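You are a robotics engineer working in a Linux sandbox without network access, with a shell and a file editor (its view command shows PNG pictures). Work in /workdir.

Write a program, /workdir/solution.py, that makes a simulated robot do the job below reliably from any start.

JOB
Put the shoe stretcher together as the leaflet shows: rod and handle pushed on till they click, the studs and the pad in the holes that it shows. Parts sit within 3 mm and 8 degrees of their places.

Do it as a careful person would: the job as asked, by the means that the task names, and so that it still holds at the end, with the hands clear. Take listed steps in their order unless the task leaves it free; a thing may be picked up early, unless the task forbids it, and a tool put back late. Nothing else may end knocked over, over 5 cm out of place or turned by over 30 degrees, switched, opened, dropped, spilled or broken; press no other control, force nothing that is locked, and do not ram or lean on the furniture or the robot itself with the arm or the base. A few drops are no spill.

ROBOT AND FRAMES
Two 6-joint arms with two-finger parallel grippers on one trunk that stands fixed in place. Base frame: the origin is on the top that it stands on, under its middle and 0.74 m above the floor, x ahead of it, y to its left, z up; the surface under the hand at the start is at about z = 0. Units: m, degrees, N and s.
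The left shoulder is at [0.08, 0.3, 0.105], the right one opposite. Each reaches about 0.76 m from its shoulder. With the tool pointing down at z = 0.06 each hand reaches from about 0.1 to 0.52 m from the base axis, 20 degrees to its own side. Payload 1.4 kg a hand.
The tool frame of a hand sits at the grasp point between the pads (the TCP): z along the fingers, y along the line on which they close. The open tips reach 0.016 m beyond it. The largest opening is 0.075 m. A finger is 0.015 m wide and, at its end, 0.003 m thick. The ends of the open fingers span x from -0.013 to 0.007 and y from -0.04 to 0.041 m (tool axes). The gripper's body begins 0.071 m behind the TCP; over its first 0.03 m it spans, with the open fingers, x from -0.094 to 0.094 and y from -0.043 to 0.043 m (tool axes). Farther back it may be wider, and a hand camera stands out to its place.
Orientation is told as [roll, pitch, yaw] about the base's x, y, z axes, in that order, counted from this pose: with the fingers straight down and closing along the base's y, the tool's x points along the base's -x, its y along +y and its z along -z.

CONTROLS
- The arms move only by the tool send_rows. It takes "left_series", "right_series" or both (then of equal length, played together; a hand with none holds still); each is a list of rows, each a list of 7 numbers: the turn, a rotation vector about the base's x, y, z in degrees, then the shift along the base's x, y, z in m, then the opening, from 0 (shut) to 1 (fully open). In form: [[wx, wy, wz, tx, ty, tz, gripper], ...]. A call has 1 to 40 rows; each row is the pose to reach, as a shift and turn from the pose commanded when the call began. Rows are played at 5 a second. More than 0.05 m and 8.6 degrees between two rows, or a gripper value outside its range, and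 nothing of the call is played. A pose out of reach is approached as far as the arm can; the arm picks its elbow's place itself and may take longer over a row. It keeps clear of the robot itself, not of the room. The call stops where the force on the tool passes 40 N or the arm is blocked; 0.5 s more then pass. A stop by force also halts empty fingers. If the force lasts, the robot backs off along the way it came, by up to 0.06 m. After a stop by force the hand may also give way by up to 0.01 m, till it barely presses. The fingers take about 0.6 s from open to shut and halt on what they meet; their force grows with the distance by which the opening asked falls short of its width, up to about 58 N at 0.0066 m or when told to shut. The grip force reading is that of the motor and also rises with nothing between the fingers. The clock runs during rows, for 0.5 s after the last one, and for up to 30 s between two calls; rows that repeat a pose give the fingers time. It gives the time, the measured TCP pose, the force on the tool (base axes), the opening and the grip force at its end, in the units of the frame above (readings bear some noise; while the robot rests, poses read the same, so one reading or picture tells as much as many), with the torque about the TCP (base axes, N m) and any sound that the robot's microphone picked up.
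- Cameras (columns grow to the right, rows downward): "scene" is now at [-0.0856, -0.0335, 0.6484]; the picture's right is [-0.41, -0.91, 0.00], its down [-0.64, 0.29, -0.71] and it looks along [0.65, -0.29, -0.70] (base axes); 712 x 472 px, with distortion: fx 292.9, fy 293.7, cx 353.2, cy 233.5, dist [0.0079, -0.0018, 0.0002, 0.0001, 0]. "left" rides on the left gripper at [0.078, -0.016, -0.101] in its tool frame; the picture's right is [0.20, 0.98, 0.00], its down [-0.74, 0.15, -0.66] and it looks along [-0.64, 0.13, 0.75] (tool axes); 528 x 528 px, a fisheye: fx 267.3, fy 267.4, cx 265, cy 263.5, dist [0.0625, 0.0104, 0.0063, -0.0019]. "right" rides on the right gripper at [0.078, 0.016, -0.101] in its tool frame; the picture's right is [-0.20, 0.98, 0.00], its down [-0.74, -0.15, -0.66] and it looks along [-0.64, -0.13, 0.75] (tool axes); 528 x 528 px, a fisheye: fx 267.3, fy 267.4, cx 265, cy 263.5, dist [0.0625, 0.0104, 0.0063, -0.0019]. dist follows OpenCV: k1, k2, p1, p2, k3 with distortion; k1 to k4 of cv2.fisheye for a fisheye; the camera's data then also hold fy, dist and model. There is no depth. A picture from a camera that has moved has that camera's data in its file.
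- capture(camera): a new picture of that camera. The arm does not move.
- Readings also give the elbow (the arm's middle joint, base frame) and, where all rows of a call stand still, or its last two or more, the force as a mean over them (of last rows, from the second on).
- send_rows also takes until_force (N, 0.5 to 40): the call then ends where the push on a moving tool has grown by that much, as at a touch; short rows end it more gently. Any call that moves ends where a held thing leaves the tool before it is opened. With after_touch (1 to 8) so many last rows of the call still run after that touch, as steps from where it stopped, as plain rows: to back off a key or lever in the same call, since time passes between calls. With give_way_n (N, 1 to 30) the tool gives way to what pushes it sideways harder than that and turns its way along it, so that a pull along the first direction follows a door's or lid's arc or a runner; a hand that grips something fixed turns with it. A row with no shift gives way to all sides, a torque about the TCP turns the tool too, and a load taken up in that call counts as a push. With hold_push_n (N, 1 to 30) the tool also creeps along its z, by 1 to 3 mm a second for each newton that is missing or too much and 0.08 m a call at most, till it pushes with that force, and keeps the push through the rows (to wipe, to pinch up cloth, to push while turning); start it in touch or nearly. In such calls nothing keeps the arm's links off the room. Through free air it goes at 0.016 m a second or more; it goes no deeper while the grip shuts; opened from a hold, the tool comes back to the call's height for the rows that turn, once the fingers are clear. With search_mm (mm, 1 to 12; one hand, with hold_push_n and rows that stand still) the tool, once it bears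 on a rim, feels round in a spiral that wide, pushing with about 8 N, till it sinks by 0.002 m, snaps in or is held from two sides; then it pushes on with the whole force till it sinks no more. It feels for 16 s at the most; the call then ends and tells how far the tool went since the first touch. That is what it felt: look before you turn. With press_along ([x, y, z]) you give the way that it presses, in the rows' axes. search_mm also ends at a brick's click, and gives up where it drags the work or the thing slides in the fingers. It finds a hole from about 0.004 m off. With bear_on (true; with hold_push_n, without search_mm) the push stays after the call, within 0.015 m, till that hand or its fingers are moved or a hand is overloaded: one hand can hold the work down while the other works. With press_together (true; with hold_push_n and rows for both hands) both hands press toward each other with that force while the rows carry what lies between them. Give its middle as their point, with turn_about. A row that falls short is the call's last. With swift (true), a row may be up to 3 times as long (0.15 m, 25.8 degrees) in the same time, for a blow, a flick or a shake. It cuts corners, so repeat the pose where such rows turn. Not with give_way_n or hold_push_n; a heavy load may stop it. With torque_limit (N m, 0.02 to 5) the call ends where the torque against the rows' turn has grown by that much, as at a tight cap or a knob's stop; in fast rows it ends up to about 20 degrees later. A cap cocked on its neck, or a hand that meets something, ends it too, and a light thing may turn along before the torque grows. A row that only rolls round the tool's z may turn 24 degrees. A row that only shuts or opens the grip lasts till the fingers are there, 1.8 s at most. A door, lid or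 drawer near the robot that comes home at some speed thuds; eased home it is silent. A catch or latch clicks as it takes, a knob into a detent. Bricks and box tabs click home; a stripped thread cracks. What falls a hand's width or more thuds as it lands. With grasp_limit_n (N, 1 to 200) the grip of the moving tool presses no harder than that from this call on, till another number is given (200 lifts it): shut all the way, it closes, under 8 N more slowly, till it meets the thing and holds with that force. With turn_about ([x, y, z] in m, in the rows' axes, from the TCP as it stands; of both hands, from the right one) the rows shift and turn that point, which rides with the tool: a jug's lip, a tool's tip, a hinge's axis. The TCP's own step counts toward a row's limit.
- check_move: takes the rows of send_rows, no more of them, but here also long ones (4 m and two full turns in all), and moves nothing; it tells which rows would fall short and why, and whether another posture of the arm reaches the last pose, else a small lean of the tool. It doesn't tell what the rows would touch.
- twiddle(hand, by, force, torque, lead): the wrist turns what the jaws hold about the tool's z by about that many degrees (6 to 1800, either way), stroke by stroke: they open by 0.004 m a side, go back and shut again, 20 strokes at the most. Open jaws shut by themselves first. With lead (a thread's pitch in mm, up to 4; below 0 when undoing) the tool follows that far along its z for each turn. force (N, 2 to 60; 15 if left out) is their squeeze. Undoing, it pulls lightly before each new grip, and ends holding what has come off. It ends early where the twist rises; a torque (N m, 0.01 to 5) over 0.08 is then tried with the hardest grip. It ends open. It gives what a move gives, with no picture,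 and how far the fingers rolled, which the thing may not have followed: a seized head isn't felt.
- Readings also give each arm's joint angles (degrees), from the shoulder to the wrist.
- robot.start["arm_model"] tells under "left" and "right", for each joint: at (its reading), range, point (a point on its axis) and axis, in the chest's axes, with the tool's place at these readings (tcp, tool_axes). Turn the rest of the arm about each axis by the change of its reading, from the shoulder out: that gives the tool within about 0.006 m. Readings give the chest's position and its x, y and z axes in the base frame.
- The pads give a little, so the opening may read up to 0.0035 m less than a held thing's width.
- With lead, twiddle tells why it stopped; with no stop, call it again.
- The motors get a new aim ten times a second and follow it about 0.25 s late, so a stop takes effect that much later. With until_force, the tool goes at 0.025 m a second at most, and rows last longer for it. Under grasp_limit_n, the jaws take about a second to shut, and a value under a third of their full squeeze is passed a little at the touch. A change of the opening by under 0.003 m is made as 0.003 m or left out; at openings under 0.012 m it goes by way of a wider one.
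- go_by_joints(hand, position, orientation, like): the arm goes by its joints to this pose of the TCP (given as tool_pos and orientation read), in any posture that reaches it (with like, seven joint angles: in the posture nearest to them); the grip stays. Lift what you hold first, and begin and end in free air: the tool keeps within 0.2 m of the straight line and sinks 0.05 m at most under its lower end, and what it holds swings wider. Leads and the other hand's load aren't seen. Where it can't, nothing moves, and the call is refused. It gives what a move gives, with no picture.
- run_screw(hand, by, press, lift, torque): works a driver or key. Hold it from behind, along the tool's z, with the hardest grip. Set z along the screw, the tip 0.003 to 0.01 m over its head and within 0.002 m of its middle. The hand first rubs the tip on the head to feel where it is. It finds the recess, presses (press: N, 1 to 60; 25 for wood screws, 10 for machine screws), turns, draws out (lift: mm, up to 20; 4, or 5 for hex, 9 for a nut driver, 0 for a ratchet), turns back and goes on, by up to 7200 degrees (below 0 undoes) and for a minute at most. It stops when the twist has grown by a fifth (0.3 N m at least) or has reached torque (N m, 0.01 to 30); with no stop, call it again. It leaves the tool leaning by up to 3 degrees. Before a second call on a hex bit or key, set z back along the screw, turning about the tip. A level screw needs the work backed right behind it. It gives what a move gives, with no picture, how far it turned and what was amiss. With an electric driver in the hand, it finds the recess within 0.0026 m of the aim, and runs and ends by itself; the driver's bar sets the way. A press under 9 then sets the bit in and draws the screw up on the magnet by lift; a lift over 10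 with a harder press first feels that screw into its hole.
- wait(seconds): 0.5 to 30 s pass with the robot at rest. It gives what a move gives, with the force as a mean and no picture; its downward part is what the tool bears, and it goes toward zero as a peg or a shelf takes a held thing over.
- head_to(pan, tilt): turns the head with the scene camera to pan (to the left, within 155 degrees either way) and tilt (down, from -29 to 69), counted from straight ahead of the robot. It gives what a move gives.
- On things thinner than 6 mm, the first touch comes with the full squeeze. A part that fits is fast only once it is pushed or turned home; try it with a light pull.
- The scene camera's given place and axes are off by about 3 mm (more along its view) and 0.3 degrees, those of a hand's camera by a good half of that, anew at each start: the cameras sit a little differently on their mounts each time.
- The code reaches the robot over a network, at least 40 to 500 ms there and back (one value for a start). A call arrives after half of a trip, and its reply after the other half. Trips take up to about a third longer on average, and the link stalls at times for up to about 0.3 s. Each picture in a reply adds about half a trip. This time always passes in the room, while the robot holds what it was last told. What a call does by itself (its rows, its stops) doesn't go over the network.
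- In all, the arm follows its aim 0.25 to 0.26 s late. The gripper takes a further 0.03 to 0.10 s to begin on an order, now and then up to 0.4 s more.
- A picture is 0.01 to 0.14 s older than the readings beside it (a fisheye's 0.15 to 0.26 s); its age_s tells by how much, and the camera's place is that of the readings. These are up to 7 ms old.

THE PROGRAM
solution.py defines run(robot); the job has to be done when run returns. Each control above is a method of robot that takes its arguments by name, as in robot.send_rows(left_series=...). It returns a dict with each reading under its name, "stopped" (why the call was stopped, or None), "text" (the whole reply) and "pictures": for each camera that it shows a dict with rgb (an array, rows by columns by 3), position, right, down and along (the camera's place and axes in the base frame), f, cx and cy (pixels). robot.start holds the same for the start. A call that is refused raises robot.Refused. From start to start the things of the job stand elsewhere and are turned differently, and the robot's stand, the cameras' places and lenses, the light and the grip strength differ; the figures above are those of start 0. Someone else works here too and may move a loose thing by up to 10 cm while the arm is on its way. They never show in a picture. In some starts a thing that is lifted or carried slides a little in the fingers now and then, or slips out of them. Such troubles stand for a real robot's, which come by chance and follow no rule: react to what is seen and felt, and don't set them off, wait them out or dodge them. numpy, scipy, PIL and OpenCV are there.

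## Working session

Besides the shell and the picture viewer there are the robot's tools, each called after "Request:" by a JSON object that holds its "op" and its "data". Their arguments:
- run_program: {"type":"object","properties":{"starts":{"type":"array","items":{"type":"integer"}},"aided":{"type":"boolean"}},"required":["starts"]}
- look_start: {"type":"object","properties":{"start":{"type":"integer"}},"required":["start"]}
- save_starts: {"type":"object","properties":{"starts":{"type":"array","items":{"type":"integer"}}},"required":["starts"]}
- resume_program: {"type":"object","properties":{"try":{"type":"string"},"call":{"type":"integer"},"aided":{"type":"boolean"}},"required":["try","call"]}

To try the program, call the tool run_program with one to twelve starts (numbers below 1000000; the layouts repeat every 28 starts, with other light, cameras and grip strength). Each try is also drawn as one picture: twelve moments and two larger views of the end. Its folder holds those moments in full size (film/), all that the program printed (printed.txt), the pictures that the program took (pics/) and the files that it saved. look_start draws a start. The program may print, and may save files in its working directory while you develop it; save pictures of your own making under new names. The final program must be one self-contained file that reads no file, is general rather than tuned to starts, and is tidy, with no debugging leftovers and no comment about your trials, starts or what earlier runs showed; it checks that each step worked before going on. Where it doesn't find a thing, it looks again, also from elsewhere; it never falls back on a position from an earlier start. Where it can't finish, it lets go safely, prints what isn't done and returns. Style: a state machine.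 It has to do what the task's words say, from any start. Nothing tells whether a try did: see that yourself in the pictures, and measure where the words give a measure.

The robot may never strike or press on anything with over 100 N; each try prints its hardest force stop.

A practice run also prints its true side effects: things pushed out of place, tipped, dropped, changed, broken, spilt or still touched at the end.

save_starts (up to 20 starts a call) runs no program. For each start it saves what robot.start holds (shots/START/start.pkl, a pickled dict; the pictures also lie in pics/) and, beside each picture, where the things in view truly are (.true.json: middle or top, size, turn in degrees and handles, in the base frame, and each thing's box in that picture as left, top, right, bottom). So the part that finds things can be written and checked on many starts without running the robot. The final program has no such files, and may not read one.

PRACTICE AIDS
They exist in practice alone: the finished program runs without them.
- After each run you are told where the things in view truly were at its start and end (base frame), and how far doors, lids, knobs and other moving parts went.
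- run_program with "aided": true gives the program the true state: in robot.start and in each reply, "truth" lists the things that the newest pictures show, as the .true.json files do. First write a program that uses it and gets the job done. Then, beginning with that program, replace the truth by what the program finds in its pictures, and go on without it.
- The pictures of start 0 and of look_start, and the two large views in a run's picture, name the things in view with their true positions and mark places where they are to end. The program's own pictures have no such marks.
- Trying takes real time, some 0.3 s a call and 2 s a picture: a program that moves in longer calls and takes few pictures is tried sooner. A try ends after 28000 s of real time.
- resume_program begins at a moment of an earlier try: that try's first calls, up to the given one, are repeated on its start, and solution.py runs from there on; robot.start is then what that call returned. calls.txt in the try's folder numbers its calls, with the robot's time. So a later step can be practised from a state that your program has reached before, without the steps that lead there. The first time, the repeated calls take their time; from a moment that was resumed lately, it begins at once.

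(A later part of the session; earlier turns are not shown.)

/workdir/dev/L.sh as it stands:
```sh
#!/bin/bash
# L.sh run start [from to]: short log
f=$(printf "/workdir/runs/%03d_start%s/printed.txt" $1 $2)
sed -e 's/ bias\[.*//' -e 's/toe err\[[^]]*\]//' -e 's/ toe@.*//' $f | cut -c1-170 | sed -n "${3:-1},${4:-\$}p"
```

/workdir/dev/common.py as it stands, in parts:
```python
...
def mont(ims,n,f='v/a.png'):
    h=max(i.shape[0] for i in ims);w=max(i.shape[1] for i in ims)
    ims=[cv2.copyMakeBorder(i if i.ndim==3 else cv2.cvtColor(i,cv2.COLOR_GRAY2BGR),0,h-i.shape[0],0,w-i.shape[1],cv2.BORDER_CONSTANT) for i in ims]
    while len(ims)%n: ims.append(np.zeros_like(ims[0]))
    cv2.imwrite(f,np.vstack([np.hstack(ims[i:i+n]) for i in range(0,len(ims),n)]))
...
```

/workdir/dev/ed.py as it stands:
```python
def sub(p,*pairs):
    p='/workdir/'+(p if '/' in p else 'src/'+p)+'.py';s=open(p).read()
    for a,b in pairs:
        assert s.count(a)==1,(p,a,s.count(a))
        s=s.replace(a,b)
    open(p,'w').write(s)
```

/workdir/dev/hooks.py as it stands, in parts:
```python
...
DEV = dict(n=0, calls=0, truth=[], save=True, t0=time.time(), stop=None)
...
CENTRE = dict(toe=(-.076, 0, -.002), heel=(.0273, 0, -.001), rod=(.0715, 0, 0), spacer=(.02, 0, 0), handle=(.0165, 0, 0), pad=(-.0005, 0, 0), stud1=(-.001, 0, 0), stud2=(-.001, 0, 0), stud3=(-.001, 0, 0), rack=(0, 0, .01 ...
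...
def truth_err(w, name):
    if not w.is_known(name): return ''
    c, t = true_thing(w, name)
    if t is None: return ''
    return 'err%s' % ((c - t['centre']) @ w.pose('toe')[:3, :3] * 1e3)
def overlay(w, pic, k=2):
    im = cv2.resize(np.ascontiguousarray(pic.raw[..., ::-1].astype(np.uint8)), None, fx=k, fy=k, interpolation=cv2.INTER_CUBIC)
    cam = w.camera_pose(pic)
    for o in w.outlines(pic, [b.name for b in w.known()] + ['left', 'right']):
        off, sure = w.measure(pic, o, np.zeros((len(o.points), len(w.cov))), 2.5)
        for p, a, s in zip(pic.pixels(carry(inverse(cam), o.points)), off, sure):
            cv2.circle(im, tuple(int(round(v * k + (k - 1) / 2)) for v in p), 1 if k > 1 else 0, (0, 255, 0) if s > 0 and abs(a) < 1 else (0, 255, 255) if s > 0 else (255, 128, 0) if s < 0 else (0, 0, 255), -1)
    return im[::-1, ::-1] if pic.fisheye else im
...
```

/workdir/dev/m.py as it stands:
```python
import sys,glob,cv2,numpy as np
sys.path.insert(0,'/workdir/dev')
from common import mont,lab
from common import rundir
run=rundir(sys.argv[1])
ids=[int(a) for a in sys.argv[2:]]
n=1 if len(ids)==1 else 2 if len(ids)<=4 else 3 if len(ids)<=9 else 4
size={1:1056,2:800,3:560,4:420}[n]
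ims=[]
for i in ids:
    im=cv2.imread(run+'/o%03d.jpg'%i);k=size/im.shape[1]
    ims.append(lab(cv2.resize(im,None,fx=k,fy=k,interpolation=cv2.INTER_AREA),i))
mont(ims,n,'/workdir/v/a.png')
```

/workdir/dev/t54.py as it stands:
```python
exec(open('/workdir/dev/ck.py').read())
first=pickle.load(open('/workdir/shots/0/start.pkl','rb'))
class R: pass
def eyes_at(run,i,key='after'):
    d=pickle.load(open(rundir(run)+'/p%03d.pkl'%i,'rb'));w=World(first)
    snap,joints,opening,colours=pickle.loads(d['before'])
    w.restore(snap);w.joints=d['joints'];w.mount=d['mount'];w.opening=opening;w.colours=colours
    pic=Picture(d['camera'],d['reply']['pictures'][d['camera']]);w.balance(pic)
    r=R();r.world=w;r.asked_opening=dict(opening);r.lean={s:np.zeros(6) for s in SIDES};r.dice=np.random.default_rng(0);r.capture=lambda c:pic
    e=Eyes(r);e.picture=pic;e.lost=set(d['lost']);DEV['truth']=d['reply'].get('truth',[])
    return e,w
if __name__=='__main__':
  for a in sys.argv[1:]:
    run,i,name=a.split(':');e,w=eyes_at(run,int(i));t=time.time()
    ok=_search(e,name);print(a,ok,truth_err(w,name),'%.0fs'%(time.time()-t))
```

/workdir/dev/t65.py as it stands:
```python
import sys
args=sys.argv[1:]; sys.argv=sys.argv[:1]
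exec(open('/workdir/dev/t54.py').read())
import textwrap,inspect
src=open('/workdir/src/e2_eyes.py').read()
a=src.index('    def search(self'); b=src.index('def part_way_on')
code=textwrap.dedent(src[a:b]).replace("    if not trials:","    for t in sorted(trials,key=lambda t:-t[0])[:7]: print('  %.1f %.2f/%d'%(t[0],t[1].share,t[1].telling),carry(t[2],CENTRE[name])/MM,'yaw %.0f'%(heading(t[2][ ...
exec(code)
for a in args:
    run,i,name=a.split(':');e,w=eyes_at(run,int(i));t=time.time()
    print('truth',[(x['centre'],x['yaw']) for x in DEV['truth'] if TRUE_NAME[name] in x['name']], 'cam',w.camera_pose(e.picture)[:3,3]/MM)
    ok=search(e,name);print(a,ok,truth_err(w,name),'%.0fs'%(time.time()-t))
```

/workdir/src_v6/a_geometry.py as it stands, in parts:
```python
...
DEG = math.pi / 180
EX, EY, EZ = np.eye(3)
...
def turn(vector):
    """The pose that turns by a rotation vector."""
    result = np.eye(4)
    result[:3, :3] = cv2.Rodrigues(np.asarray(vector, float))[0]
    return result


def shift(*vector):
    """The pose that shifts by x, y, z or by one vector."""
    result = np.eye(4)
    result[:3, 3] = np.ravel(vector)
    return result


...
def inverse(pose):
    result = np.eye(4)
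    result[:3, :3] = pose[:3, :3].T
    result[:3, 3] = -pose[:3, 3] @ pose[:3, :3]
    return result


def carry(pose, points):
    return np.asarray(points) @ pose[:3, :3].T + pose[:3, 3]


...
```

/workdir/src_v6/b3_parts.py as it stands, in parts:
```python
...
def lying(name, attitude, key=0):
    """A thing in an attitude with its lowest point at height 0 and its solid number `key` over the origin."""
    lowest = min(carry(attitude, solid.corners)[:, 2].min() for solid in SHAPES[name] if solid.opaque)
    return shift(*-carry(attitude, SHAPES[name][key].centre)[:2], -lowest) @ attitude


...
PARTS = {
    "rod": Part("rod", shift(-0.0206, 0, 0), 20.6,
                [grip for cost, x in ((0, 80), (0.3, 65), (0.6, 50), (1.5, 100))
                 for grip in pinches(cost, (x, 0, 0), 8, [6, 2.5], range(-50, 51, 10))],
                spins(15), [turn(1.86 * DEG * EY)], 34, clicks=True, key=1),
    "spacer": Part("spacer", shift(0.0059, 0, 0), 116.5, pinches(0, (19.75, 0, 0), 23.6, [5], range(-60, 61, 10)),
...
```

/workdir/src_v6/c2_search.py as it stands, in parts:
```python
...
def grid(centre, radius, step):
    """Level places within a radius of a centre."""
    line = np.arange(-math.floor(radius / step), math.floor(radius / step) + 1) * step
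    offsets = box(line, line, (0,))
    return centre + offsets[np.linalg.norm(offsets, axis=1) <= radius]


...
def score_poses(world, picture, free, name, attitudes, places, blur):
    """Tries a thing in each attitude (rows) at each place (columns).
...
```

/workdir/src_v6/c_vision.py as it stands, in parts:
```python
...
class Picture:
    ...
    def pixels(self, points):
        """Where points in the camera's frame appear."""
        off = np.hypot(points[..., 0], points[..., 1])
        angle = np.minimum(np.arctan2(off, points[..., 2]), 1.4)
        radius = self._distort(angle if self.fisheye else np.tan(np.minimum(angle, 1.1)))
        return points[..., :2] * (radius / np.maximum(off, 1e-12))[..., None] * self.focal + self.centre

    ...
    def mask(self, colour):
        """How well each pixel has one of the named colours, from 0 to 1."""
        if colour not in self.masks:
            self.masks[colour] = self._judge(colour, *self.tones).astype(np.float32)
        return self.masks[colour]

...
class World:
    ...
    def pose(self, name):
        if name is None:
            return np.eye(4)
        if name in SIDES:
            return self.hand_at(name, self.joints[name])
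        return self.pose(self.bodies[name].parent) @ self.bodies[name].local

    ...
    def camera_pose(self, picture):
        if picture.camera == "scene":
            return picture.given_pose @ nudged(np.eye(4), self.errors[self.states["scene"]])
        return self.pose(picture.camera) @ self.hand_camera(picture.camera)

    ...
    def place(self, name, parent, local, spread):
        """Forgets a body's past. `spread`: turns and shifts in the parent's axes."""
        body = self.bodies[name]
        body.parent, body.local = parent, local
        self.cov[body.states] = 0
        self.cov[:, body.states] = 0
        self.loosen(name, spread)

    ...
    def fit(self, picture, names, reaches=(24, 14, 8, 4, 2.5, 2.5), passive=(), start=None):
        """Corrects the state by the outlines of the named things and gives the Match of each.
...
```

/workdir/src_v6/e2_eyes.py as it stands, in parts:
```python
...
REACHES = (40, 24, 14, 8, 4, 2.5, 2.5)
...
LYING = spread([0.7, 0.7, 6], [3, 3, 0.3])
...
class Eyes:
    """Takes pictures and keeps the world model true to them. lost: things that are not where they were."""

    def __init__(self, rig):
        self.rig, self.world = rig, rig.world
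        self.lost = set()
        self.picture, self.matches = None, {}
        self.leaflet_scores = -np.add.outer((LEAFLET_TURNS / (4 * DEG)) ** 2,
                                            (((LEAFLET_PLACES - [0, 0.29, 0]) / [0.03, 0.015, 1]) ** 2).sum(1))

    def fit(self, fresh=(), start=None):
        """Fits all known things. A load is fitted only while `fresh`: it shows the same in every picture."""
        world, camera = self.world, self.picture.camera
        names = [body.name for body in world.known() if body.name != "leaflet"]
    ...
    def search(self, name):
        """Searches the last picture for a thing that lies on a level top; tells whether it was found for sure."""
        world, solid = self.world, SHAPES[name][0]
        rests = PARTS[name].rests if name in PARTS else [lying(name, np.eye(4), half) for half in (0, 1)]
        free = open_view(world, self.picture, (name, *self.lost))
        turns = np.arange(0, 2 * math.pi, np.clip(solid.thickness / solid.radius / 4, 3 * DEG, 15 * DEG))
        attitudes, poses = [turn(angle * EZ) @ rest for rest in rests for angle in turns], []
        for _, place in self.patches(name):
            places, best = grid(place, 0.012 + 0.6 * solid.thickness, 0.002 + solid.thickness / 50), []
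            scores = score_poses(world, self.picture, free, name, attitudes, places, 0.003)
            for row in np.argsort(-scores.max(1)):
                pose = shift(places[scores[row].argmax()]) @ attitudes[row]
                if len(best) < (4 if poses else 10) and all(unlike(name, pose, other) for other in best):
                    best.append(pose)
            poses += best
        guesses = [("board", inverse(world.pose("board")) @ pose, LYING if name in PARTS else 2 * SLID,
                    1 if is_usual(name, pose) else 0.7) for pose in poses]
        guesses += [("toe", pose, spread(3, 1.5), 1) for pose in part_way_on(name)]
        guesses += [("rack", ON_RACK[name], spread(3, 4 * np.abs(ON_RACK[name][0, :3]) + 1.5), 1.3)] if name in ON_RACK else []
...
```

```bash
cd /workdir && python3 - <<'E'
exec(open('/workdir/dev/ed.py').read())
sub('e2_eyes',
('''    """Takes pictures and keeps the world model true to them. lost: things that are not where they were."""
''','''    """Takes pictures and keeps the world model true to them.

    lost: things that are not where they were. tumbled: those that may have another side up.
    """
'''),
('        self.lost = set()\n','        self.lost, self.tumbled = set(), set(PARTS) - {"heel"}\n'),
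('''        rests = PARTS[name].rests if name in PARTS else [lying(name, np.eye(4), half) for half in (0, 1)]
''','''        rests = [lying(name, np.eye(4), half) for half in (0, 1)] if name == "toe" else PARTS[name].rests
        rests = rests if name in (*self.tumbled, "toe") else rests[:1]
'''))
E
python3 dev/t65.py 29/511:7:heel 29/511:9:heel; grep -h 'search heel' runs/029_*/printed.txt runs/028_*/printed.txt | cut -c1-70
```

```text
truth [([0.781, 0.065, 0.032], -136.0)] cam [503.9 143.4  82.2]
  -3.0 0.46/39 [912.2  47.9  22.8] yaw 123 up [-0.  0.  1.]
  -7.0 0.41/39 [915.6  12.9  22.7] yaw 47 up [-0.  0.  1.]
  -9.0 0.39/41 [921.7  42.2  22.7] yaw -31 up [-0. -0.  1.]
  -10.0 0.38/42 [875.2  24.3  23.2] yaw -165 up [ 0. -0.  1.]
  -12.0 0.44/104 [754.6  74.1  33.5] yaw 60 up [ 0. -0.  1.]
  -23.0 0.38/93 [761.5  74.1  32.9] yaw -100 up [0. 0. 1.]
  -28.0 0.35/94 [759.1  74.6  32.8] yaw 80 up [ 0. -0.  1.]
29/511:7:heel False  2s
truth [([0.781, 0.065, 0.032], -136.0)] cam [277.  139.  193.9]
  1.0 0.52/31 [777.6  60.1  32.5] yaw -141 up [ 0. -0.  1.]
  -3.0 0.45/31 [773.7  69.5  32.3] yaw 143 up [0. 0. 1.]
  -3.0 0.44/27 [779.2  66.1  32.5] yaw -112 up [ 0. -0.  1.]
  -5.0 0.32/15 [540.9 195.7  23. ] yaw 180 up [0. 0. 1.]
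  -7.0 0.41/37 [773.5  70.8  32.3] yaw 34 up [ 0. -0.  1.]
  -9.0 0.30/23 [769.5  64.6  32.2] yaw -70 up [0. 0. 1.]
  -12.0 0.31/32 [770.2  68.7  32.2] yaw 60 up [ 0. -0.  1.]
29/511:9:heel False  2s
  search heel True err[1.3 -4.2 -0.1] 7 [13] r | rod err[1.4 -3.3 -1.1
  search heel False 7 [13] r rod 0.87/90 LOST['heel'] | rod err[0.9 -0
  search heel True err[0.5 -0.9 0.1] 9 [15] r | rod err[0.4 -1.2 -0.5]
  search heel True err[8.8 2. 0.2] 7 [16] l | rod err[7.6 0.8 0.3] toe
  search heel True err[6. -2. -0.2] 7 [15] l | rod err[4.4 -1.6 -0.2] 
  search heel True err[-2.8 4.3 -0.1] 7 [15] l spacer 0.62/16 | rod er
  search heel True err[3.5 0. 0.4] 7 [15] l | rod err[2.8 -1. -0. ] to
  search heel True err[-3.7 3.5 -0.2] 7 [15] l | rod err[-2.3 2. -0.1]
  search heel False 7 [15] l spacer 0.62/16 LOST['heel'] | rod err[4.4
  search heel True err[-14.3 -0.6 3.1] 9 [17] l | rod err[4.5 -1.8 -0.
  search heel True err[8.7 2.2 0.3] 7 [16] l | rod err[7.6 0.8 0.2] to
  search heel True err[6.3 -2.2 -0.2] 7 [15] l | rod err[4.5 -1.7 -0.3
  search heel True err[-2.3 4.3 -0.1] 7 [16] l spacer 0.72/18 | rod er
  search heel True err[3.3 0. 0.4] 7 [15] l | rod err[2.3 -0.9 0.1] to
  search heel True err[-2.6 3.2 -0.4] 7 [15] l | rod err[-2.3 1.8 0. ]
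  search heel True err[-0.3 3.6 0.5] 7 [15] l | rod err[-1.2 3.5 -0. ]
```

```bash
cd /workdir && cat > dev/t66.py <<'E'
import sys
args=sys.argv[1:]; sys.argv=sys.argv[:1]
exec(open('/workdir/dev/t54.py').read())
ims=[]
for a in args:
    run,i=a.split(':');e,w=eyes_at(run,int(i))
    t=[x for x in DEV['truth'] if 'heel' in x['name']][0]
    P=shift(t['centre'][0]+.004,t['centre'][1]-.002,.033)@turn(t['yaw']*DEG*EZ)@shift(-.0273,0,0)
    w.place('heel','board',inverse(w.pose('board'))@P,LYING)
    m=w.fit(e.picture,['heel'],REACHES[2:])['heel'];print(m.share,m.telling,truth_err(w,'heel'))
    pic=e.picture;c=pic.pixels(carry(inverse(w.camera_pose(pic))@w.pose('heel'),[CENTRE['heel']]))[0].astype(int)
    k=6;im=overlay(w,pic,k)[::-1,::-1];r=45
    ims.append(im[(c[1]-r)*k:(c[1]+r)*k,(c[0]-r)*k:(c[0]+r)*k][::-1,::-1])
    mk=cv2.resize((pic.mask('beech')*255).astype(np.uint8),None,fx=k,fy=k)
    ims.append(mk[(c[1]-r)*k:(c[1]+r)*k,(c[0]-r)*k:(c[0]+r)*k][::-1,::-1])
mont(ims,2)
E
python3 dev/t66.py 29/511:7 29/511:9; grep -n 'def mask' -A22 src/c_vision.py; grep -n 'COLOURS' -A16 src/c_vision.py | head -40
```

```text
0.9032258064516129 93.0 err[ 5.1 -3.7  0.2]
0.8571428571428571 35.0 err[ 6.8 -3.6 -0. ]
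60:    def mask(self, colour):
61-        """How well each pixel has one of the named colours, from 0 to 1."""
62-        if colour not in self.masks:
63-            self.masks[colour] = self._judge(colour, *self.tones).astype(np.float32)
64-        return self.masks[colour]
65-
66-    def _judge(self, colour, red, blue, light):
67-        if colour == "mat":
68-            return ramp(red - 0.3 * blue, 0.16, 0.05) * ramp(np.abs(blue), 0.22, 0.10) * ramp(light, -1.2, -0.8)
69-        if colour == "wood":
70-            return (ramp(red - 0.5 * blue, 0.16, 0.34) * ramp(red + blue, 0.55, 0.35) * ramp(blue, -0.70, -0.52)
71-                    * ramp(light, -1.1, -0.7))
72-        if colour == "lit wood":
73-            brightest = cv2.dilate(self.rgb[..., 0] * self.mask("wood"), np.ones((9, 9)))
74-            return self.mask("wood") * ramp(self.rgb[..., 0] / (brightest + 1), 0.62, 0.82)
75-        if colour == "beech":
76-            return self.mask("wood") * (0.55 + 0.45 * ramp(red, 0.32, 0.39))
77-        if colour == "brass":
78-            return ramp(blue + 0.6 * red, -0.17, -0.38) * ramp(blue, -0.35, -0.55)
79-        if colour == "red":
80-            return ramp(red + blue, 0.35, 0.70) * ramp(red, 0.4, 0.65)
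81-        if colour == "blue":
82-            return ramp(blue - 0.3 * red, 0.06, 0.22)
```

View /workdir/v/a.png

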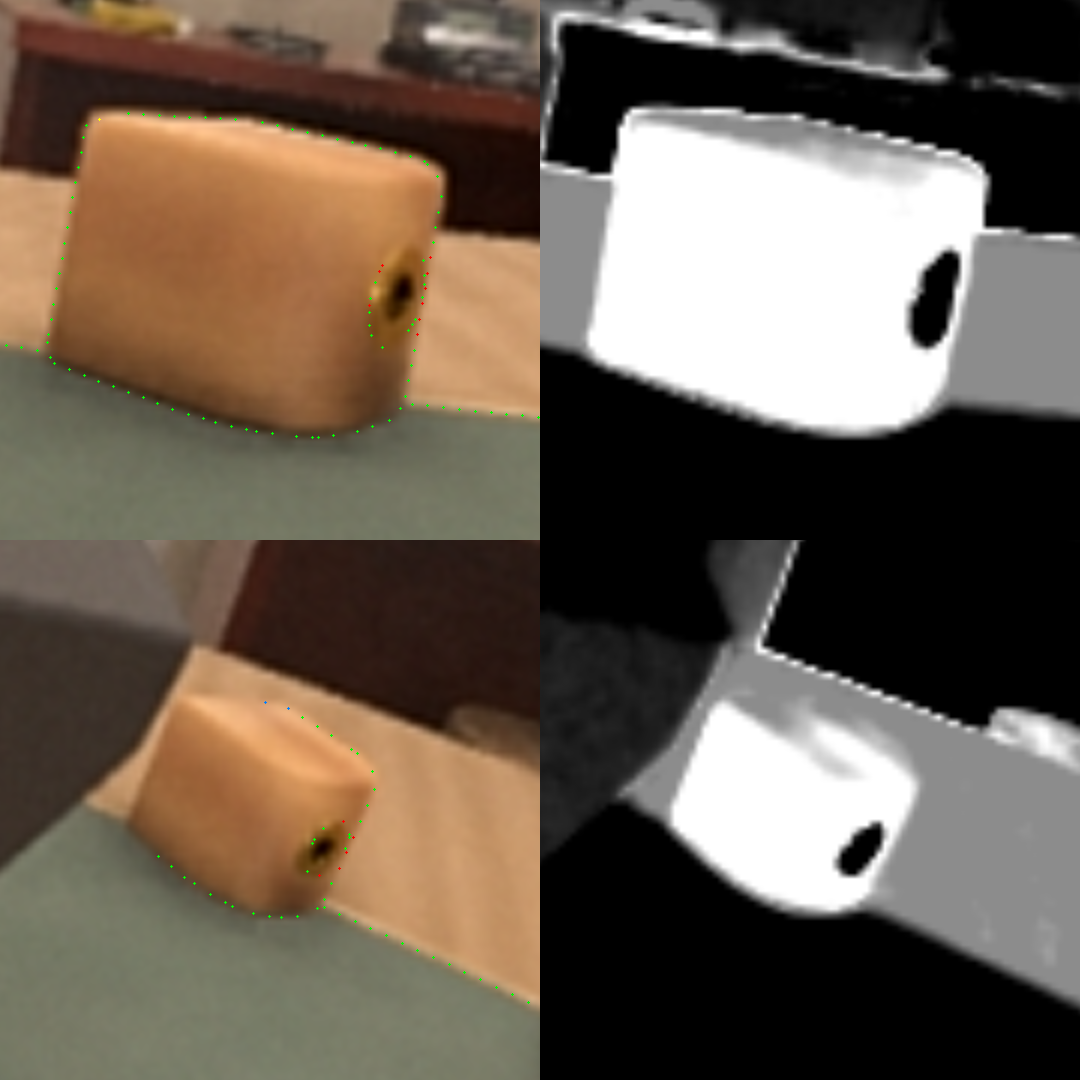

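```bash
cd /workdir && python3 - <<'E'
exec(open('/workdir/dev/ed.py').read())
sub('e2_eyes',
('''            places, best = grid(place, 0.012 + 0.6 * solid.thickness, 0.002 + solid.thickness / 50), []
            scores = score_poses(world, self.picture, free, name, attitudes, places, 0.003)
''','''            radius, best = 0.012 + 0.6 * solid.thickness, []
            for _ in range(3):  # from low down a patch tells its distance badly
                places = grid(place, radius, 0.002 + solid.thickness / 50)
                scores = score_poses(world, self.picture, free, name, attitudes, places, 0.003)
                centre, place = place, places[scores.max(0).argmax()]
                if np.linalg.norm(place - centre) < 0.7 * radius:
                    break
'''))
E
python3 dev/t65.py 29/511:7:heel 29/511:9:heel 29/333:7:heel 29/300:7:heel 29/1009:7:heel
```

```text
truth [([0.781, 0.065, 0.032], -136.0)] cam [503.9 143.4  82.2]
  75.0 0.90/93 [785.5  60.8  32.2] yaw -138 up [0. 0. 1.]
  72.0 0.90/90 [784.2  61.3  32.5] yaw -130 up [ 0. -0.  1.]
  61.0 0.82/95 [787.4  60.2  32. ] yaw -145 up [0. 0. 1.]
  44.0 0.73/96 [787.7  60.1  32.2] yaw -58 up [-0. -0.  1.]
  38.0 0.70/96 [788.3  67.5  32.4] yaw 120 up [0. 0. 1.]
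  38.0 0.73/84 [791.1  62.7  32.1] yaw -33 up [0. 0. 1.]
  34.0 0.72/76 [793.4  68.8  32. ] yaw 87 up [0. 0. 1.]
29/511:7:heel True err[ 5.  -3.7  0.2] 3s
truth [([0.781, 0.065, 0.032], -136.0)] cam [277.  139.  193.9]
  26.0 0.96/28 [787.7  61.1  32.1] yaw 46 up [0. 0. 1.]
  21.0 0.86/29 [787.2  61.4  32.1] yaw -124 up [ 0. -0.  1.]
  14.0 0.71/34 [790.   59.9  31.9] yaw -45 up [-0. -0.  1.]
  14.0 0.77/26 [789.9  59.8  31.9] yaw -74 up [-0.  0.  1.]
  12.0 0.75/24 [791.6  65.6  32. ] yaw 101 up [ 0. -0.  1.]
  8.0 0.65/26 [788.5  61.4  32. ] yaw 138 up [ 0. -0.  1.]
  7.0 0.61/33 [787.3  57.9  31.8] yaw -145 up [-0.  0.  1.]
29/511:9:heel True err[ 7.1 -3.1  0.1] 2s
truth [([0.687, 0.126, 0.032], 128.0)] cam [470.6 170.7 117.5]
  70.0 1.00/70 [693.  124.   31.8] yaw 127 up [-0.  0.  1.]
  33.0 0.71/79 [694.5 124.4  32.1] yaw 107 up [ 0. -0.  1.]
  32.0 0.68/88 [694.4 124.4  32. ] yaw 34 up [-0. -0.  1.]
  13.0 0.56/55 [693.1 124.9  32.1] yaw -49 up [ 0. -0.  1.]
  10.0 0.59/56 [694.3 123.7  31.9] yaw -101 up [-0.  0.  1.]
  3.0 0.52/85 [690.5 117.   32. ] yaw -129 up [0. 0. 1.]
  -2.0 0.48/64 [694.4 125.7  32.2] yaw 85 up [ 0. -0.  1.]
29/333:7:heel True err[ 6.  -2.  -0.2] 2s
truth [([0.684, 0.166, 0.032], 76.0)] cam [474.  200.2 117.7]
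  62.0 0.83/94 [692.8 168.   32.2] yaw 79 up [0. 0. 1.]
  35.0 0.67/103 [694.3 165.   31.8] yaw -15 up [-0. -0.  1.]
  34.0 0.72/78 [693.9 165.7  31.8] yaw -101 up [-0.  0.  1.]
  31.0 0.67/91 [693.5 168.4  32.1] yaw 156 up [0. 0. 1.]
  11.0 0.55/101 [695.1 169.1  31.8] yaw -4 up [-0.  0.  1.]
  8.0 0.55/88 [692.1 167.   32.2] yaw -173 up [ 0. -0.  1.]
  5.0 0.53/93 [692.5 167.5  32. ] yaw -87 up [-0. -0.  1.]
29/300:7:heel True err[8.8 2.  0.2] 2s
truth [([0.635, -0.334, 0.032], 152.0)] cam [ 460.7 -312.5  165.3]
  81.0 0.99/83 [ 632.6 -337.7   31.9] yaw 153 up [-0. -0.  1.]
  19.0 0.60/99 [ 632.7 -337.6   32. ] yaw 63 up [0. 0. 1.]
  13.0 0.58/79 [ 633.9 -337.    32.1] yaw 79 up [ 0. -0.  1.]
  12.0 0.58/76 [ 634.1 -337.1   32.2] yaw 166 up [0. 0. 1.]
  6.0 0.54/78 [ 633.  -338.3   32.2] yaw 131 up [0. 0. 1.]
  4.0 0.52/104 [ 632.2 -339.1   32.5] yaw -31 up [0. 0. 1.]
  0.0 0.50/66 [ 633.3 -340.3   31.7] yaw -101 up [-0. -0.  1.]
29/1009:7:heel True err[ 1.3 -4.2 -0.1] 2s
```

```bash
cd /workdir && dev/L.sh 29 406 208 420 | cut -c1-165
```

```text
  look 78 [220] l spacer 1.00/53 | spacer err[-2.4 0.7 1. ]  off[1. 0. -0.] tilt[0. -0.]
CHOOSE spacer [call 220, 638 s, clock 499]
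PLAN heel [call 220, 638 s, clock 499]
   plan cost 7.5
      left c 1.8 g 1.5 [20.  0. 13.] tilt 41 q [-20  58  40  38  -3  -6] at [279.6  92.4] yaw 172
      left c 0.7 g 1.5 [20.  0. 13.] tilt 40 q [-37  23  95  60 -40 -92] at [ 13.6 133.6] yaw -120
      left c 0.1 g 0.2 [10.  0.  2.] tilt 10 q [-25  25  90  65  10 100] at [ 13.6 133.6] yaw -120
      left c 0.2 g 0.2 [10.  0.  2.] tilt 10 q [-35  27  88  55  -4 -30] at [-26.4  40.2] yaw 0
MAKE_ROOM heel [call 220, 638 s, clock 499]
TAKE heel [call 225, 657 s, clock 520]
  look 79 [228] l heel 1.00/91 | heel err[-3.9 2.1 0.1]  miss[-4.2 -0.1 -65.3]
  look 80 [230] l heel 0.98/102 | heel err[-4. 2.2 0.1]  miss[0.8 -0.4 -34.8]
  look 81 [232] l heel 0.88/88 | heel err[-4. 2.2 0.2]  miss[2.6 -1. -16.1]
  look 82 [234] l heel 0.90/99 | heel err[-4. 2.2 0.2]  miss[-2.4 -0.1 -3. ]
  look 83 [236] l heel 0.89/104 | heel err[-4. 2.2 0.2]  miss[-2.1 -0. -1.5]
  look 84 [238] l heel 0.86/125 | heel err[-4. 2.2 0.2]  miss[2.2 -0.8 1.8]
  look 85 [240] l heel 0.77/115 | heel err[-4. 2.2 0.2]  miss[0.1 0.2 -0.1]
   followed heel [-0.6  0.7 -0.6  1.   0.4 -1.4]
  look 86 [243] l heel 0.92/129 | heel err[-3.4 1.9 -0.5] 
   closed 51.2 for 52.0
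PLAN heel [call 243, 686 s, clock 554]
   plan cost 4.3
      left c 0.0 g 0.0 [20.  0. 13.] tilt 41 q [-20  60  28  48  -3  -6] at [275.4  93.8] yaw 173
      left c 0.7 g 0.0 [20.  0. 13.] tilt 41 q [-37  22  96  60 -40 -92] at [ 13.6 133.6] yaw -120
      left c 0.1 g 0.2 [10.  0.  2.] tilt 10 q [-25  25  90  65  10 100] at [ 13.6 133.6] yaw -120
      left c 0.2 g 0.2 [10.  0.  2.] tilt 10 q [-35  27  87  55  -4 -30] at [-26.3  40.3] yaw 0
MAKE_ROOM heel [call 243, 687 s, clock 554]
PUT_DOWN heel [call 243, 687 s, clock 554]
  look 87 [245] l heel 0.84/129 | heel err[-3.3 0.7 -0.2] 
  look 88 [247] l heel 0.85/113 | heel err[-2.6 0.4 0.6] 
  look 89 [251] l heel 0.99/128 | heel err[-3.1 0.7 -0.2]  miss[-2.3 1.7 -58.4]
CHOOSE heel [call 251, 709 s, clock 573]
PLAN heel [call 251, 709 s, clock 573]
   plan cost 0.5
      left c 0.1 g 0.2 [10.  0.  2.] tilt 9 q [-25  25  90  65  10 101] at [ 14.8 132.9] yaw -121
      left c 0.2 g 0.2 [10.  0.  2.] tilt 10 q [-35  27  88  55  -4 -30] at [-26.3  40.8] yaw 1
MAKE_ROOM heel [call 251, 709 s, clock 573]
  look 90 [257] r heel 0.93/45 | heel err[-3.1 0.4 0.1]  miss[101.9 -401.3 -197. ]
  look 91 [259] r heel 0.94/34 | heel err[-3. 0.5 -0. ]  miss[101.6 -401.8 -196.4]
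  look 92 [261] r heel 0.79/34 stud2 0.73/22 | heel err[-3.1 0.5 -0. ]  miss[101.8 -401.4 -196.7]
  look 93 [263] r heel 0.91/35 | heel err[-3.1 0.5 -0. ]  miss[102.2 -401.3 -196.5]
  look 94 [266] r heel 1.00/18 | heel err[-3.1 0.5 -0. ]  miss[102.3 -401.2 -196.4]
TAKE heel [call 266, 739 s, clock 609]
  look 95 [271] l heel 0.96/138 | heel err[-3.3 0.5 0. ]  miss[0.6 -0.8 -67.9]
  look 96 [273] l heel 0.89/96 | heel err[-3.3 0.5 0. ]  miss[-0.8 0.5 -36.8]
  look 97 [275] l toe 0.68/31 heel 0.92/107 | heel err[-3.4 0.5 0. ]  miss[0.5 -0.6 -17.5]
  look 98 [277] l heel 0.95/117 rod 0.71/45 spacer 0.72/40 | heel err[-3.5 0.4 0. ]  miss[0.4 -0.5 -1. ]
  look 99 [280] l heel 0.96/131 | heel err[-3.4 1. 1. ] 
   closed 51.2 for 52.0
MAKE_ROOM heel [call 280, 780 s, clock 642]
LINE_UP heel [call 280, 780 s, clock 642]
  look 100 [283] l heel 0.99/147 | heel err[-3.3 0.7 0.9]  off[90.3 0.6 16. ] tilt[0.3 -0.1]
   [284] send_rows !! left hand out of reach, approached as far as the arm can: row 1 (row 1: the arm would meet the other arm; short by 0.005 m and 0.0 degrees)
  TROUBLE the arms are in each other's way
RECOVER heel [call 284, 799 s, clock 653]
  look 101 [285] l heel 0.99/142 | heel err[-3. 0.9 1.4]  off[88.9 0.4 6.9] tilt[0.3 -0.9]
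   [288] send_rows !! right hand out of reach, approached as far as the arm can: row 3 (row 3: the arm would meet the other arm; short by 0.017 m and 2.0 degrees)
CHOOSE heel [call 290, 816 s, clock 669]
PLAN heel [call 290, 816 s, clock 669]
   plan cost 1.3
      left c 0.0 g 0.0 [10.  0.  2.] tilt 8 q [-30  50  47  73  -3 -25] at [61.9 38.6] yaw -0
      left c 0.3 g 0.0 [10.  0.  2.] tilt 9 q [-35  28  86  56  -4 -30] at [-26.8  39. ] yaw -0
MAKE_ROOM heel [call 290, 816 s, clock 669]
   [293] send_rows !! right hand out of reach, approached as far as the arm can: row 8 (row 8: the arm would meet the other arm; short by 0.021 m and 2.0 degrees)
  TROUBLE the arms are in each other's way
RECOVER heel [call 293, 833 s, clock 682]
  look 102 [294] l heel 0.99/141 | heel err[-3.4 1. 1.1]  off[88.7 -0.3 6.6] tilt[0.2 -1. ]
CHOOSE heel [call 296, 844 s, clock 691]
PLAN heel [call 296, 844 s, clock 691]
   plan cost 2.3
      left c 0.0 g 0.0 [10.  0.  2.] tilt 8 q [-30  50  47  73  -3 -25] at [62. 38.] yaw -0
      left c 0.3 g 0.0 [10.  0.  2.] tilt 9 q [-35  28  86  56  -4 -30] at [-26.9  38.9] yaw -0
MAKE_ROOM heel [call 296, 844 s, clock 691]
   [299] send_rows !! right hand out of reach, approached as far as the arm can: row 22 (row 22: the arm would meet the other arm; short by 0.005 m and 1.0 degrees)
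  TROUBLE the arms are in each other's way
RECOVER heel [call 299, 870 s, clock 711]
  look 103 [300] l heel 0.99/143 | heel err[-3.3 0.6 1.7]  off[88.6 -0.8 7.1] tilt[0.3 -0.9]
CHOOSE heel [call 302, 877 s, clock 718]
PLAN heel [call 302, 877 s, clock 718]
   plan cost 7.3
      left c 0.0 g 0.0 [10.  0.  2.] tilt 8 q [-30  50  47  73  -3 -25] at [61.9 37.5] yaw -0
      left c 0.0 g 0.0 [10.  0.  2.] tilt 9 q [-26  23  93  58  -8 -66] at [-19.3  90.7] yaw 45
      right c 0.5 g 0.0 [20.  0.  2.] tilt 40 q [54 38 79 25 10 15] at [-19.3  90.7] yaw 45
      right c 0.8 g 0.0 [20.  0.  2.] tilt 40 q [56 37 77 46 35 59] at [-26.7  39. ] yaw -0
MAKE_ROOM heel [call 302, 878 s, clock 718]
PUT_DOWN heel [call 302, 878 s, clock 718]
  look 104 [304] l heel 0.99/142 | heel err[-3.3 0.3 0.8] 
  look 105 [306] l heel 0.95/146 | heel err[-3.7 0.2 1. ] 
  look 106 [310] l heel 0.94/136 | heel err[-2.9 0.1 0.5]  miss[-0. -0.6 -56.6]
CHOOSE heel [call 310, 897 s, clock 734]
PLAN heel [call 310, 897 s, clock 734]
   plan cost 1.4
      right c 0.6 g 0.0 [20.  0.  2.] tilt 41 q [54 38 79 24 10 15] at [-17.3  91.7] yaw 45
      right c 0.8 g 0.0 [20.  0.  2.] tilt 40 q [56 37 77 46 35 59] at [-26.9  39.1] yaw -0
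MAKE_ROOM heel [call 310, 897 s, clock 734]
TAKE heel [call 312, 902 s, clock 744]
  look 107 [316] r heel 0.95/145 | heel err[-2.6 0.2 0.4]  miss[0.6 1.1 -63.5]
  look 108 [318] r heel 0.86/108 | heel err[-2.5 0.1 0.4]  miss[0.3 1. -34.1]
  look 109 [320] r heel 0.96/156 | heel err[-2.5 0.2 0.2]  miss[1.8 -0.3 -17.3]
  look 110 [322] r heel 0.96/135 | heel err[-2.6 0.2 0.2]  miss[-1.4 -0.1 -1.4]
  look 111 [324] r heel 0.97/136 | heel err[-2.6 0.2 0.2]  miss[-1.5 -0. -1.1]
  look 112 [327] r heel 0.89/115 | heel err[-2.7 0.2 0.9] 
   closed 51.2 for 52.0
MAKE_ROOM heel [call 327, 929 s, clock 774]
   followed heel [ 1.   1.9 -0.3  4.6  0.2 -1.8]
  look 113 [329] r heel 0.84/122 | heel err[-2.7 1.6 4.9]  off[87.3 -2.8 19.8] tilt[-0.6 -1.8]
  look 114 [333] l heel 0.78/49 | heel err[-2.7 1.2 5. ]  off[87.2 -3.1 19. ] tilt[-0.4 -2.1]
  look 115 [335] l heel 0.93/45 | heel err[-2.5 1.3 5. ]  off[87.3 -3.1 18.1] tilt[-0.3 -2.3]
  look 116 [337] l heel 0.86/49 | heel err[-2.6 1.2 4.6]  off[87.3 -3.3 17.7] tilt[-0.4 -2.4]
  look 117 [339] l heel 0.89/35 | heel err[-2.6 1. 3.9]  off[87.3 -3.4 17. ] tilt[-0.3 -2.4]
  look 118 [342] l heel 0.95/37 | heel err[-1.6 1.2 4.3]  off[87.3 -3.4 16.4] tilt[-0.3 -2.4]
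LINE_UP heel [call 342, 974 s, clock 813]
   exert l 3deg [-5.2  1.2 -3.8] F [-0.4  1.   8.4]
   followed heel [ 0.8  5.4  0.1  0.1  0.1 -0.4]
  look 119 [345] r heel 0.98/127 rod 0.73/75 | heel err[-2.7 0.3 2.2]  off[90.9 1.4 8.3] tilt[-0.6 -4.4]
  look 120 [347] r heel 0.88/109 rod 0.53/102 | heel err[-2.2 1.2 2.2]  off[87.2 2. 4. ] tilt[-0.2 0.5]
  look 121 [349] r heel 0.95/112 rod 0.50/78 | heel err[-1.7 1.3 2.4]  off[82.6 -0. 4.6] tilt[0.5 -0.3]
ENGAGE heel [call 349, 1000 s, clock 827]
  look 122 [351] r heel 0.91/106 rod 0.38/63 | heel err[-2.6 0.9 1.8]  off[76.9 2.3 5.8] tilt[-0.1 0.1]
   followed toe [ 0.   0.  -2.  -2.5 -4.1 -0. ]
  look 123 [354] r heel 0.85/103 rod 0.59/51 | heel err[-4.5 0.6 1.4]  off[76.6 8.7 7.4] tilt[-0.7 2. ]
LINE_UP heel [call 354, 1056 s, clock 845]
   [356] send_rows !! stopped in row 4 (left hand): the held thing left the tool; the commanded pose is now the measured one
   followed toe [ 0.   0.  -1.4  3.  -2.4 -0. ]
  look 124 [358] r heel 0.98/106 rod 0.60/77 | heel err[-1.8 0.7 1. ]  off[81.9 9.2 3.8] tilt[3. -1.7]
  look 125 [359] l heel 0.73/11 | heel err[-2.2 0.3 0.8]  off[82.1 8.7 3.7] tilt[2.7 -1.8]
  look 126 [360] r heel 0.98/108 rod 0.59/76 | heel err[-2.2 1.2 1.4]  off[82.1 8.9 3.9] tilt[1.7 -0.9]
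  look 127 [362] r heel 0.98/105 rod 0.56/71 | heel err[-2.8 1.4 1.8]  off[80.9 6.9 4.1] tilt[0.6 -0.7]
  look 128 [364] r heel 0.97/107 rod 0.61/70 | heel err[-2. 1.6 1.6]  off[81. 6.6 4.8] tilt[0.5 -0.4]
   followed toe [ 0.   0.  -1.1  1.4 -2.   0. ]
  look 129 [366] r heel 0.99/108 rod 0.61/70 | heel err[-1.8 1.1 1.3]  off[81.1 7.9 5.4] tilt[1.3 -0.2]
  look 130 [368] r heel 0.98/106 rod 0.55/73 | heel err[-1.4 0.8 1.2]  off[81.1 6.5 5.3] tilt[0.7 -0.3]
ENGAGE heel [call 368, 1128 s, clock 872]
  look 131 [370] r heel 0.95/111 rod 0.63/54 | heel err[-3. 0.9 0.7]  off[77. 3.5 9.1] tilt[-1.2 1.3]
  look 132 [373] r rack 0.61/30 heel 0.96/116 rod 0.52/52 | heel err[-4.3 1.9 1.7]  off[76.4 7.1 12.1] tilt[-0.8 3.2]
LINE_UP heel [call 373, 1177 s, clock 890]
   [374] send_rows !! stopped in row 11 (left hand): the held thing left the tool; the commanded pose is now the measured one
   followed toe [ 0.   0.  -2.8  4.7 -6.8  0. ]
  look 133 [377] r rack 0.42/22 heel 0.99/114 rod 0.67/64 | heel err[-1.6 0.6 0.7]  off[80. 14.3 5.8] tilt[3.2 -0.2]
  look 134 [379] r rack 0.00/19 heel 0.96/103 rod 0.72/65 | heel err[-2.1 2.1 0.5]  off[81.3 10. 5.4] tilt[0.5 0.3]
   followed toe [ 0.  -0.  -1.9 -0.3 -3.1  0. ]
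  look 135 [381] r heel 0.97/106 rod 0.74/69 | heel err[-1.9 2.1 1.1]  off[81.9 11.7 6. ] tilt[2. 0.2]
  look 136 [383] r heel 0.94/108 rod 0.74/69 | heel err[-2.2 2.3 0.6]  off[82.9 9.8 5.4] tilt[0.5 0.4]
   followed toe [ 0.   0.  -2.  -0.1 -2.2  0. ]
  look 137 [385] r rack 0.08/15 heel 0.98/109 rod 0.68/72 | heel err[-2.3 2. 1.3]  off[82.6 11.1 6.2] tilt[1.9 0.2]
ENGAGE heel [call 385, 1250 s, clock 917]
  look 138 [387] r rack 0.02/24 heel 0.98/106 rod 0.51/53 | heel err[-4. 2.7 1.1]  off[77.2 5.2 9.3] tilt[-0.7 1.5]
  look 139 [390] r rack 0.07/28 heel 0.96/111 spacer 0.00/15 handle 0.00/14 | heel err[-3.8 1. 1.4]  off[77.1 -9.1 13. ] tilt[-2.5 3.1]
LINE_UP heel [call 390, 1307 s, clock 936]
  look 140 [392] r rack 0.02/34 heel 0.96/107 rod 0.00/17 spacer 0.00/34 LOST['toe'] | heel err[-1. 1. 0.3]  off[88.9 -6.2 8.9] tilt[0.5 0.8]
  TROUBLE the toe is not where it was
RECOVER heel [call 392, 1322 s, clock 941]
DEV STOP
```

```bash
cd /workdir && python3 dev/m.py 29/406 118 120 122 126; sed -n '/look 113/,/look 130/p' runs/029_start406/printed.txt | grep -o 'look [0-9]*\|toe err.*' | paste - - | cut -c1-170
```

```text
look 113	toe err[-2.1 0. 0. ] off[87.3 -2.8 19.8] tilt[-0.6 -1.8] toe@[-72.4 39.4] -0.4 bias[0. 0. -0.1 -0. 0.2 0.1]
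look 114	toe err[-2. -0.2 0. ] off[87.2 -3.1 19. ] tilt[-0.4 -2.1] toe@[-72.2 39.4] -0.5 bias[0. 0. -0.1 -0. 0.2 0.1]
look 115	toe err[-2. -0.1 0. ] off[87.3 -3.1 18.1] tilt[-0.3 -2.3] toe@[-72.2 39.4] -0.5 bias[0. 0. -0.1 -0. 0.2 0.1]
look 116	toe err[-1.9 -0.1 0. ] off[87.3 -3.3 17.7] tilt[-0.4 -2.4] toe@[-72.2 39.4] -0.5 bias[0. 0. -0.1 -0. 0.2 0.1]
look 117	toe err[-2. -0.1 0. ] off[87.3 -3.4 17. ] tilt[-0.3 -2.4] toe@[-72.2 39.5] -0.5 bias[0. 0. -0.1 -0. 0.2 0.1]
look 118	toe err[-2. 0. 0.] off[87.3 -3.4 16.4] tilt[-0.3 -2.4] toe@[-72.2 39.6] -0.5 bias[0. 0. -0.1 -0. 0.2 0.1]
look 119	toe err[-2.1 0.2 0. ] off[90.9 1.4 8.3] tilt[-0.6 -4.4] toe@[-72.3 39.4] -0.8 bias[0. 0.3 -0.3 0.4 -0.6 0.1]
look 120	toe err[-3.1 0.3 0. ] off[87.2 2. 4. ] tilt[-0.2 0.5] toe@[-73.3 39.3] -0.9 bias[0.1 0.3 -0.4 1. -0.6 0.1]
look 121	toe err[-2.3 -0.3 0. ] off[82.6 -0. 4.6] tilt[0.5 -0.3] toe@[-73.6 38.9] -1.5 bias[0.1 0.3 -0.2 0.6 -0.6 0.1]
look 122	toe err[-3.6 -0.4 0. ] off[76.9 2.3 5.8] tilt[-0.1 0.1] toe@[-76.9 38.5] -2.3 bias[0.1 0.3 -0.2 0.6 -0.6 0.1]
look 123	toe err[-4.1 0.2 0. ] off[76.6 8.7 7.4] tilt[-0.7 2. ] toe@[-79.2 34.3] -4.3 bias[0.1 0.3 -0.2 0.6 -0.6 0.1]
look 124	toe err[-2.3 0.4 0. ] off[81.9 9.2 3.8] tilt[3. -1.7] toe@[-76.4 31.8] -5.6 bias[0.1 0.3 -0.2 0.6 -0.3 0. ]
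look 125	toe err[-2.7 -1. 0. ] off[82.1 8.7 3.7] tilt[2.7 -1.8] toe@[-76.6 31.1] -5.3 bias[0.1 0.3 -0.2 0.6 -0.3 0. ]
look 126	toe err[-2.7 1. 0. ] off[82.1 8.9 3.9] tilt[1.7 -0.9] toe@[-76.7 32.8] -5.4 bias[0.1 0.3 -0.2 0.6 -0.3 0. ]
look 127	toe err[-2.7 2. 0. ] off[80.9 6.9 4.1] tilt[0.6 -0.7] toe@[-76.5 32.3] -5.8 bias[0.1 0.2 0.1 0.6 0.1 -0.2]
look 128	toe err[-2.5 1.9 0. ] off[81. 6.6 4.8] tilt[0.5 -0.4] toe@[-76.3 31.7] -6.1 bias[0. 0.3 -0. 0.9 0.4 -0.4]
look 129	toe err[-1.9 1.2 0. ] off[81.1 7.9 5.4] tilt[1.3 -0.2] toe@[-76. 29.6] -7.2 bias[0. 0.3 0. 1. 0.6 -0.5]
look 130	toe err[-2.1 2. 0. ] off[81.1 6.5 5.3] tilt[0.7 -0.3] toe@[-76. 28.9] -7.6 bias[0. 0.3 0.1 1.2 0.8 -0.6]
```

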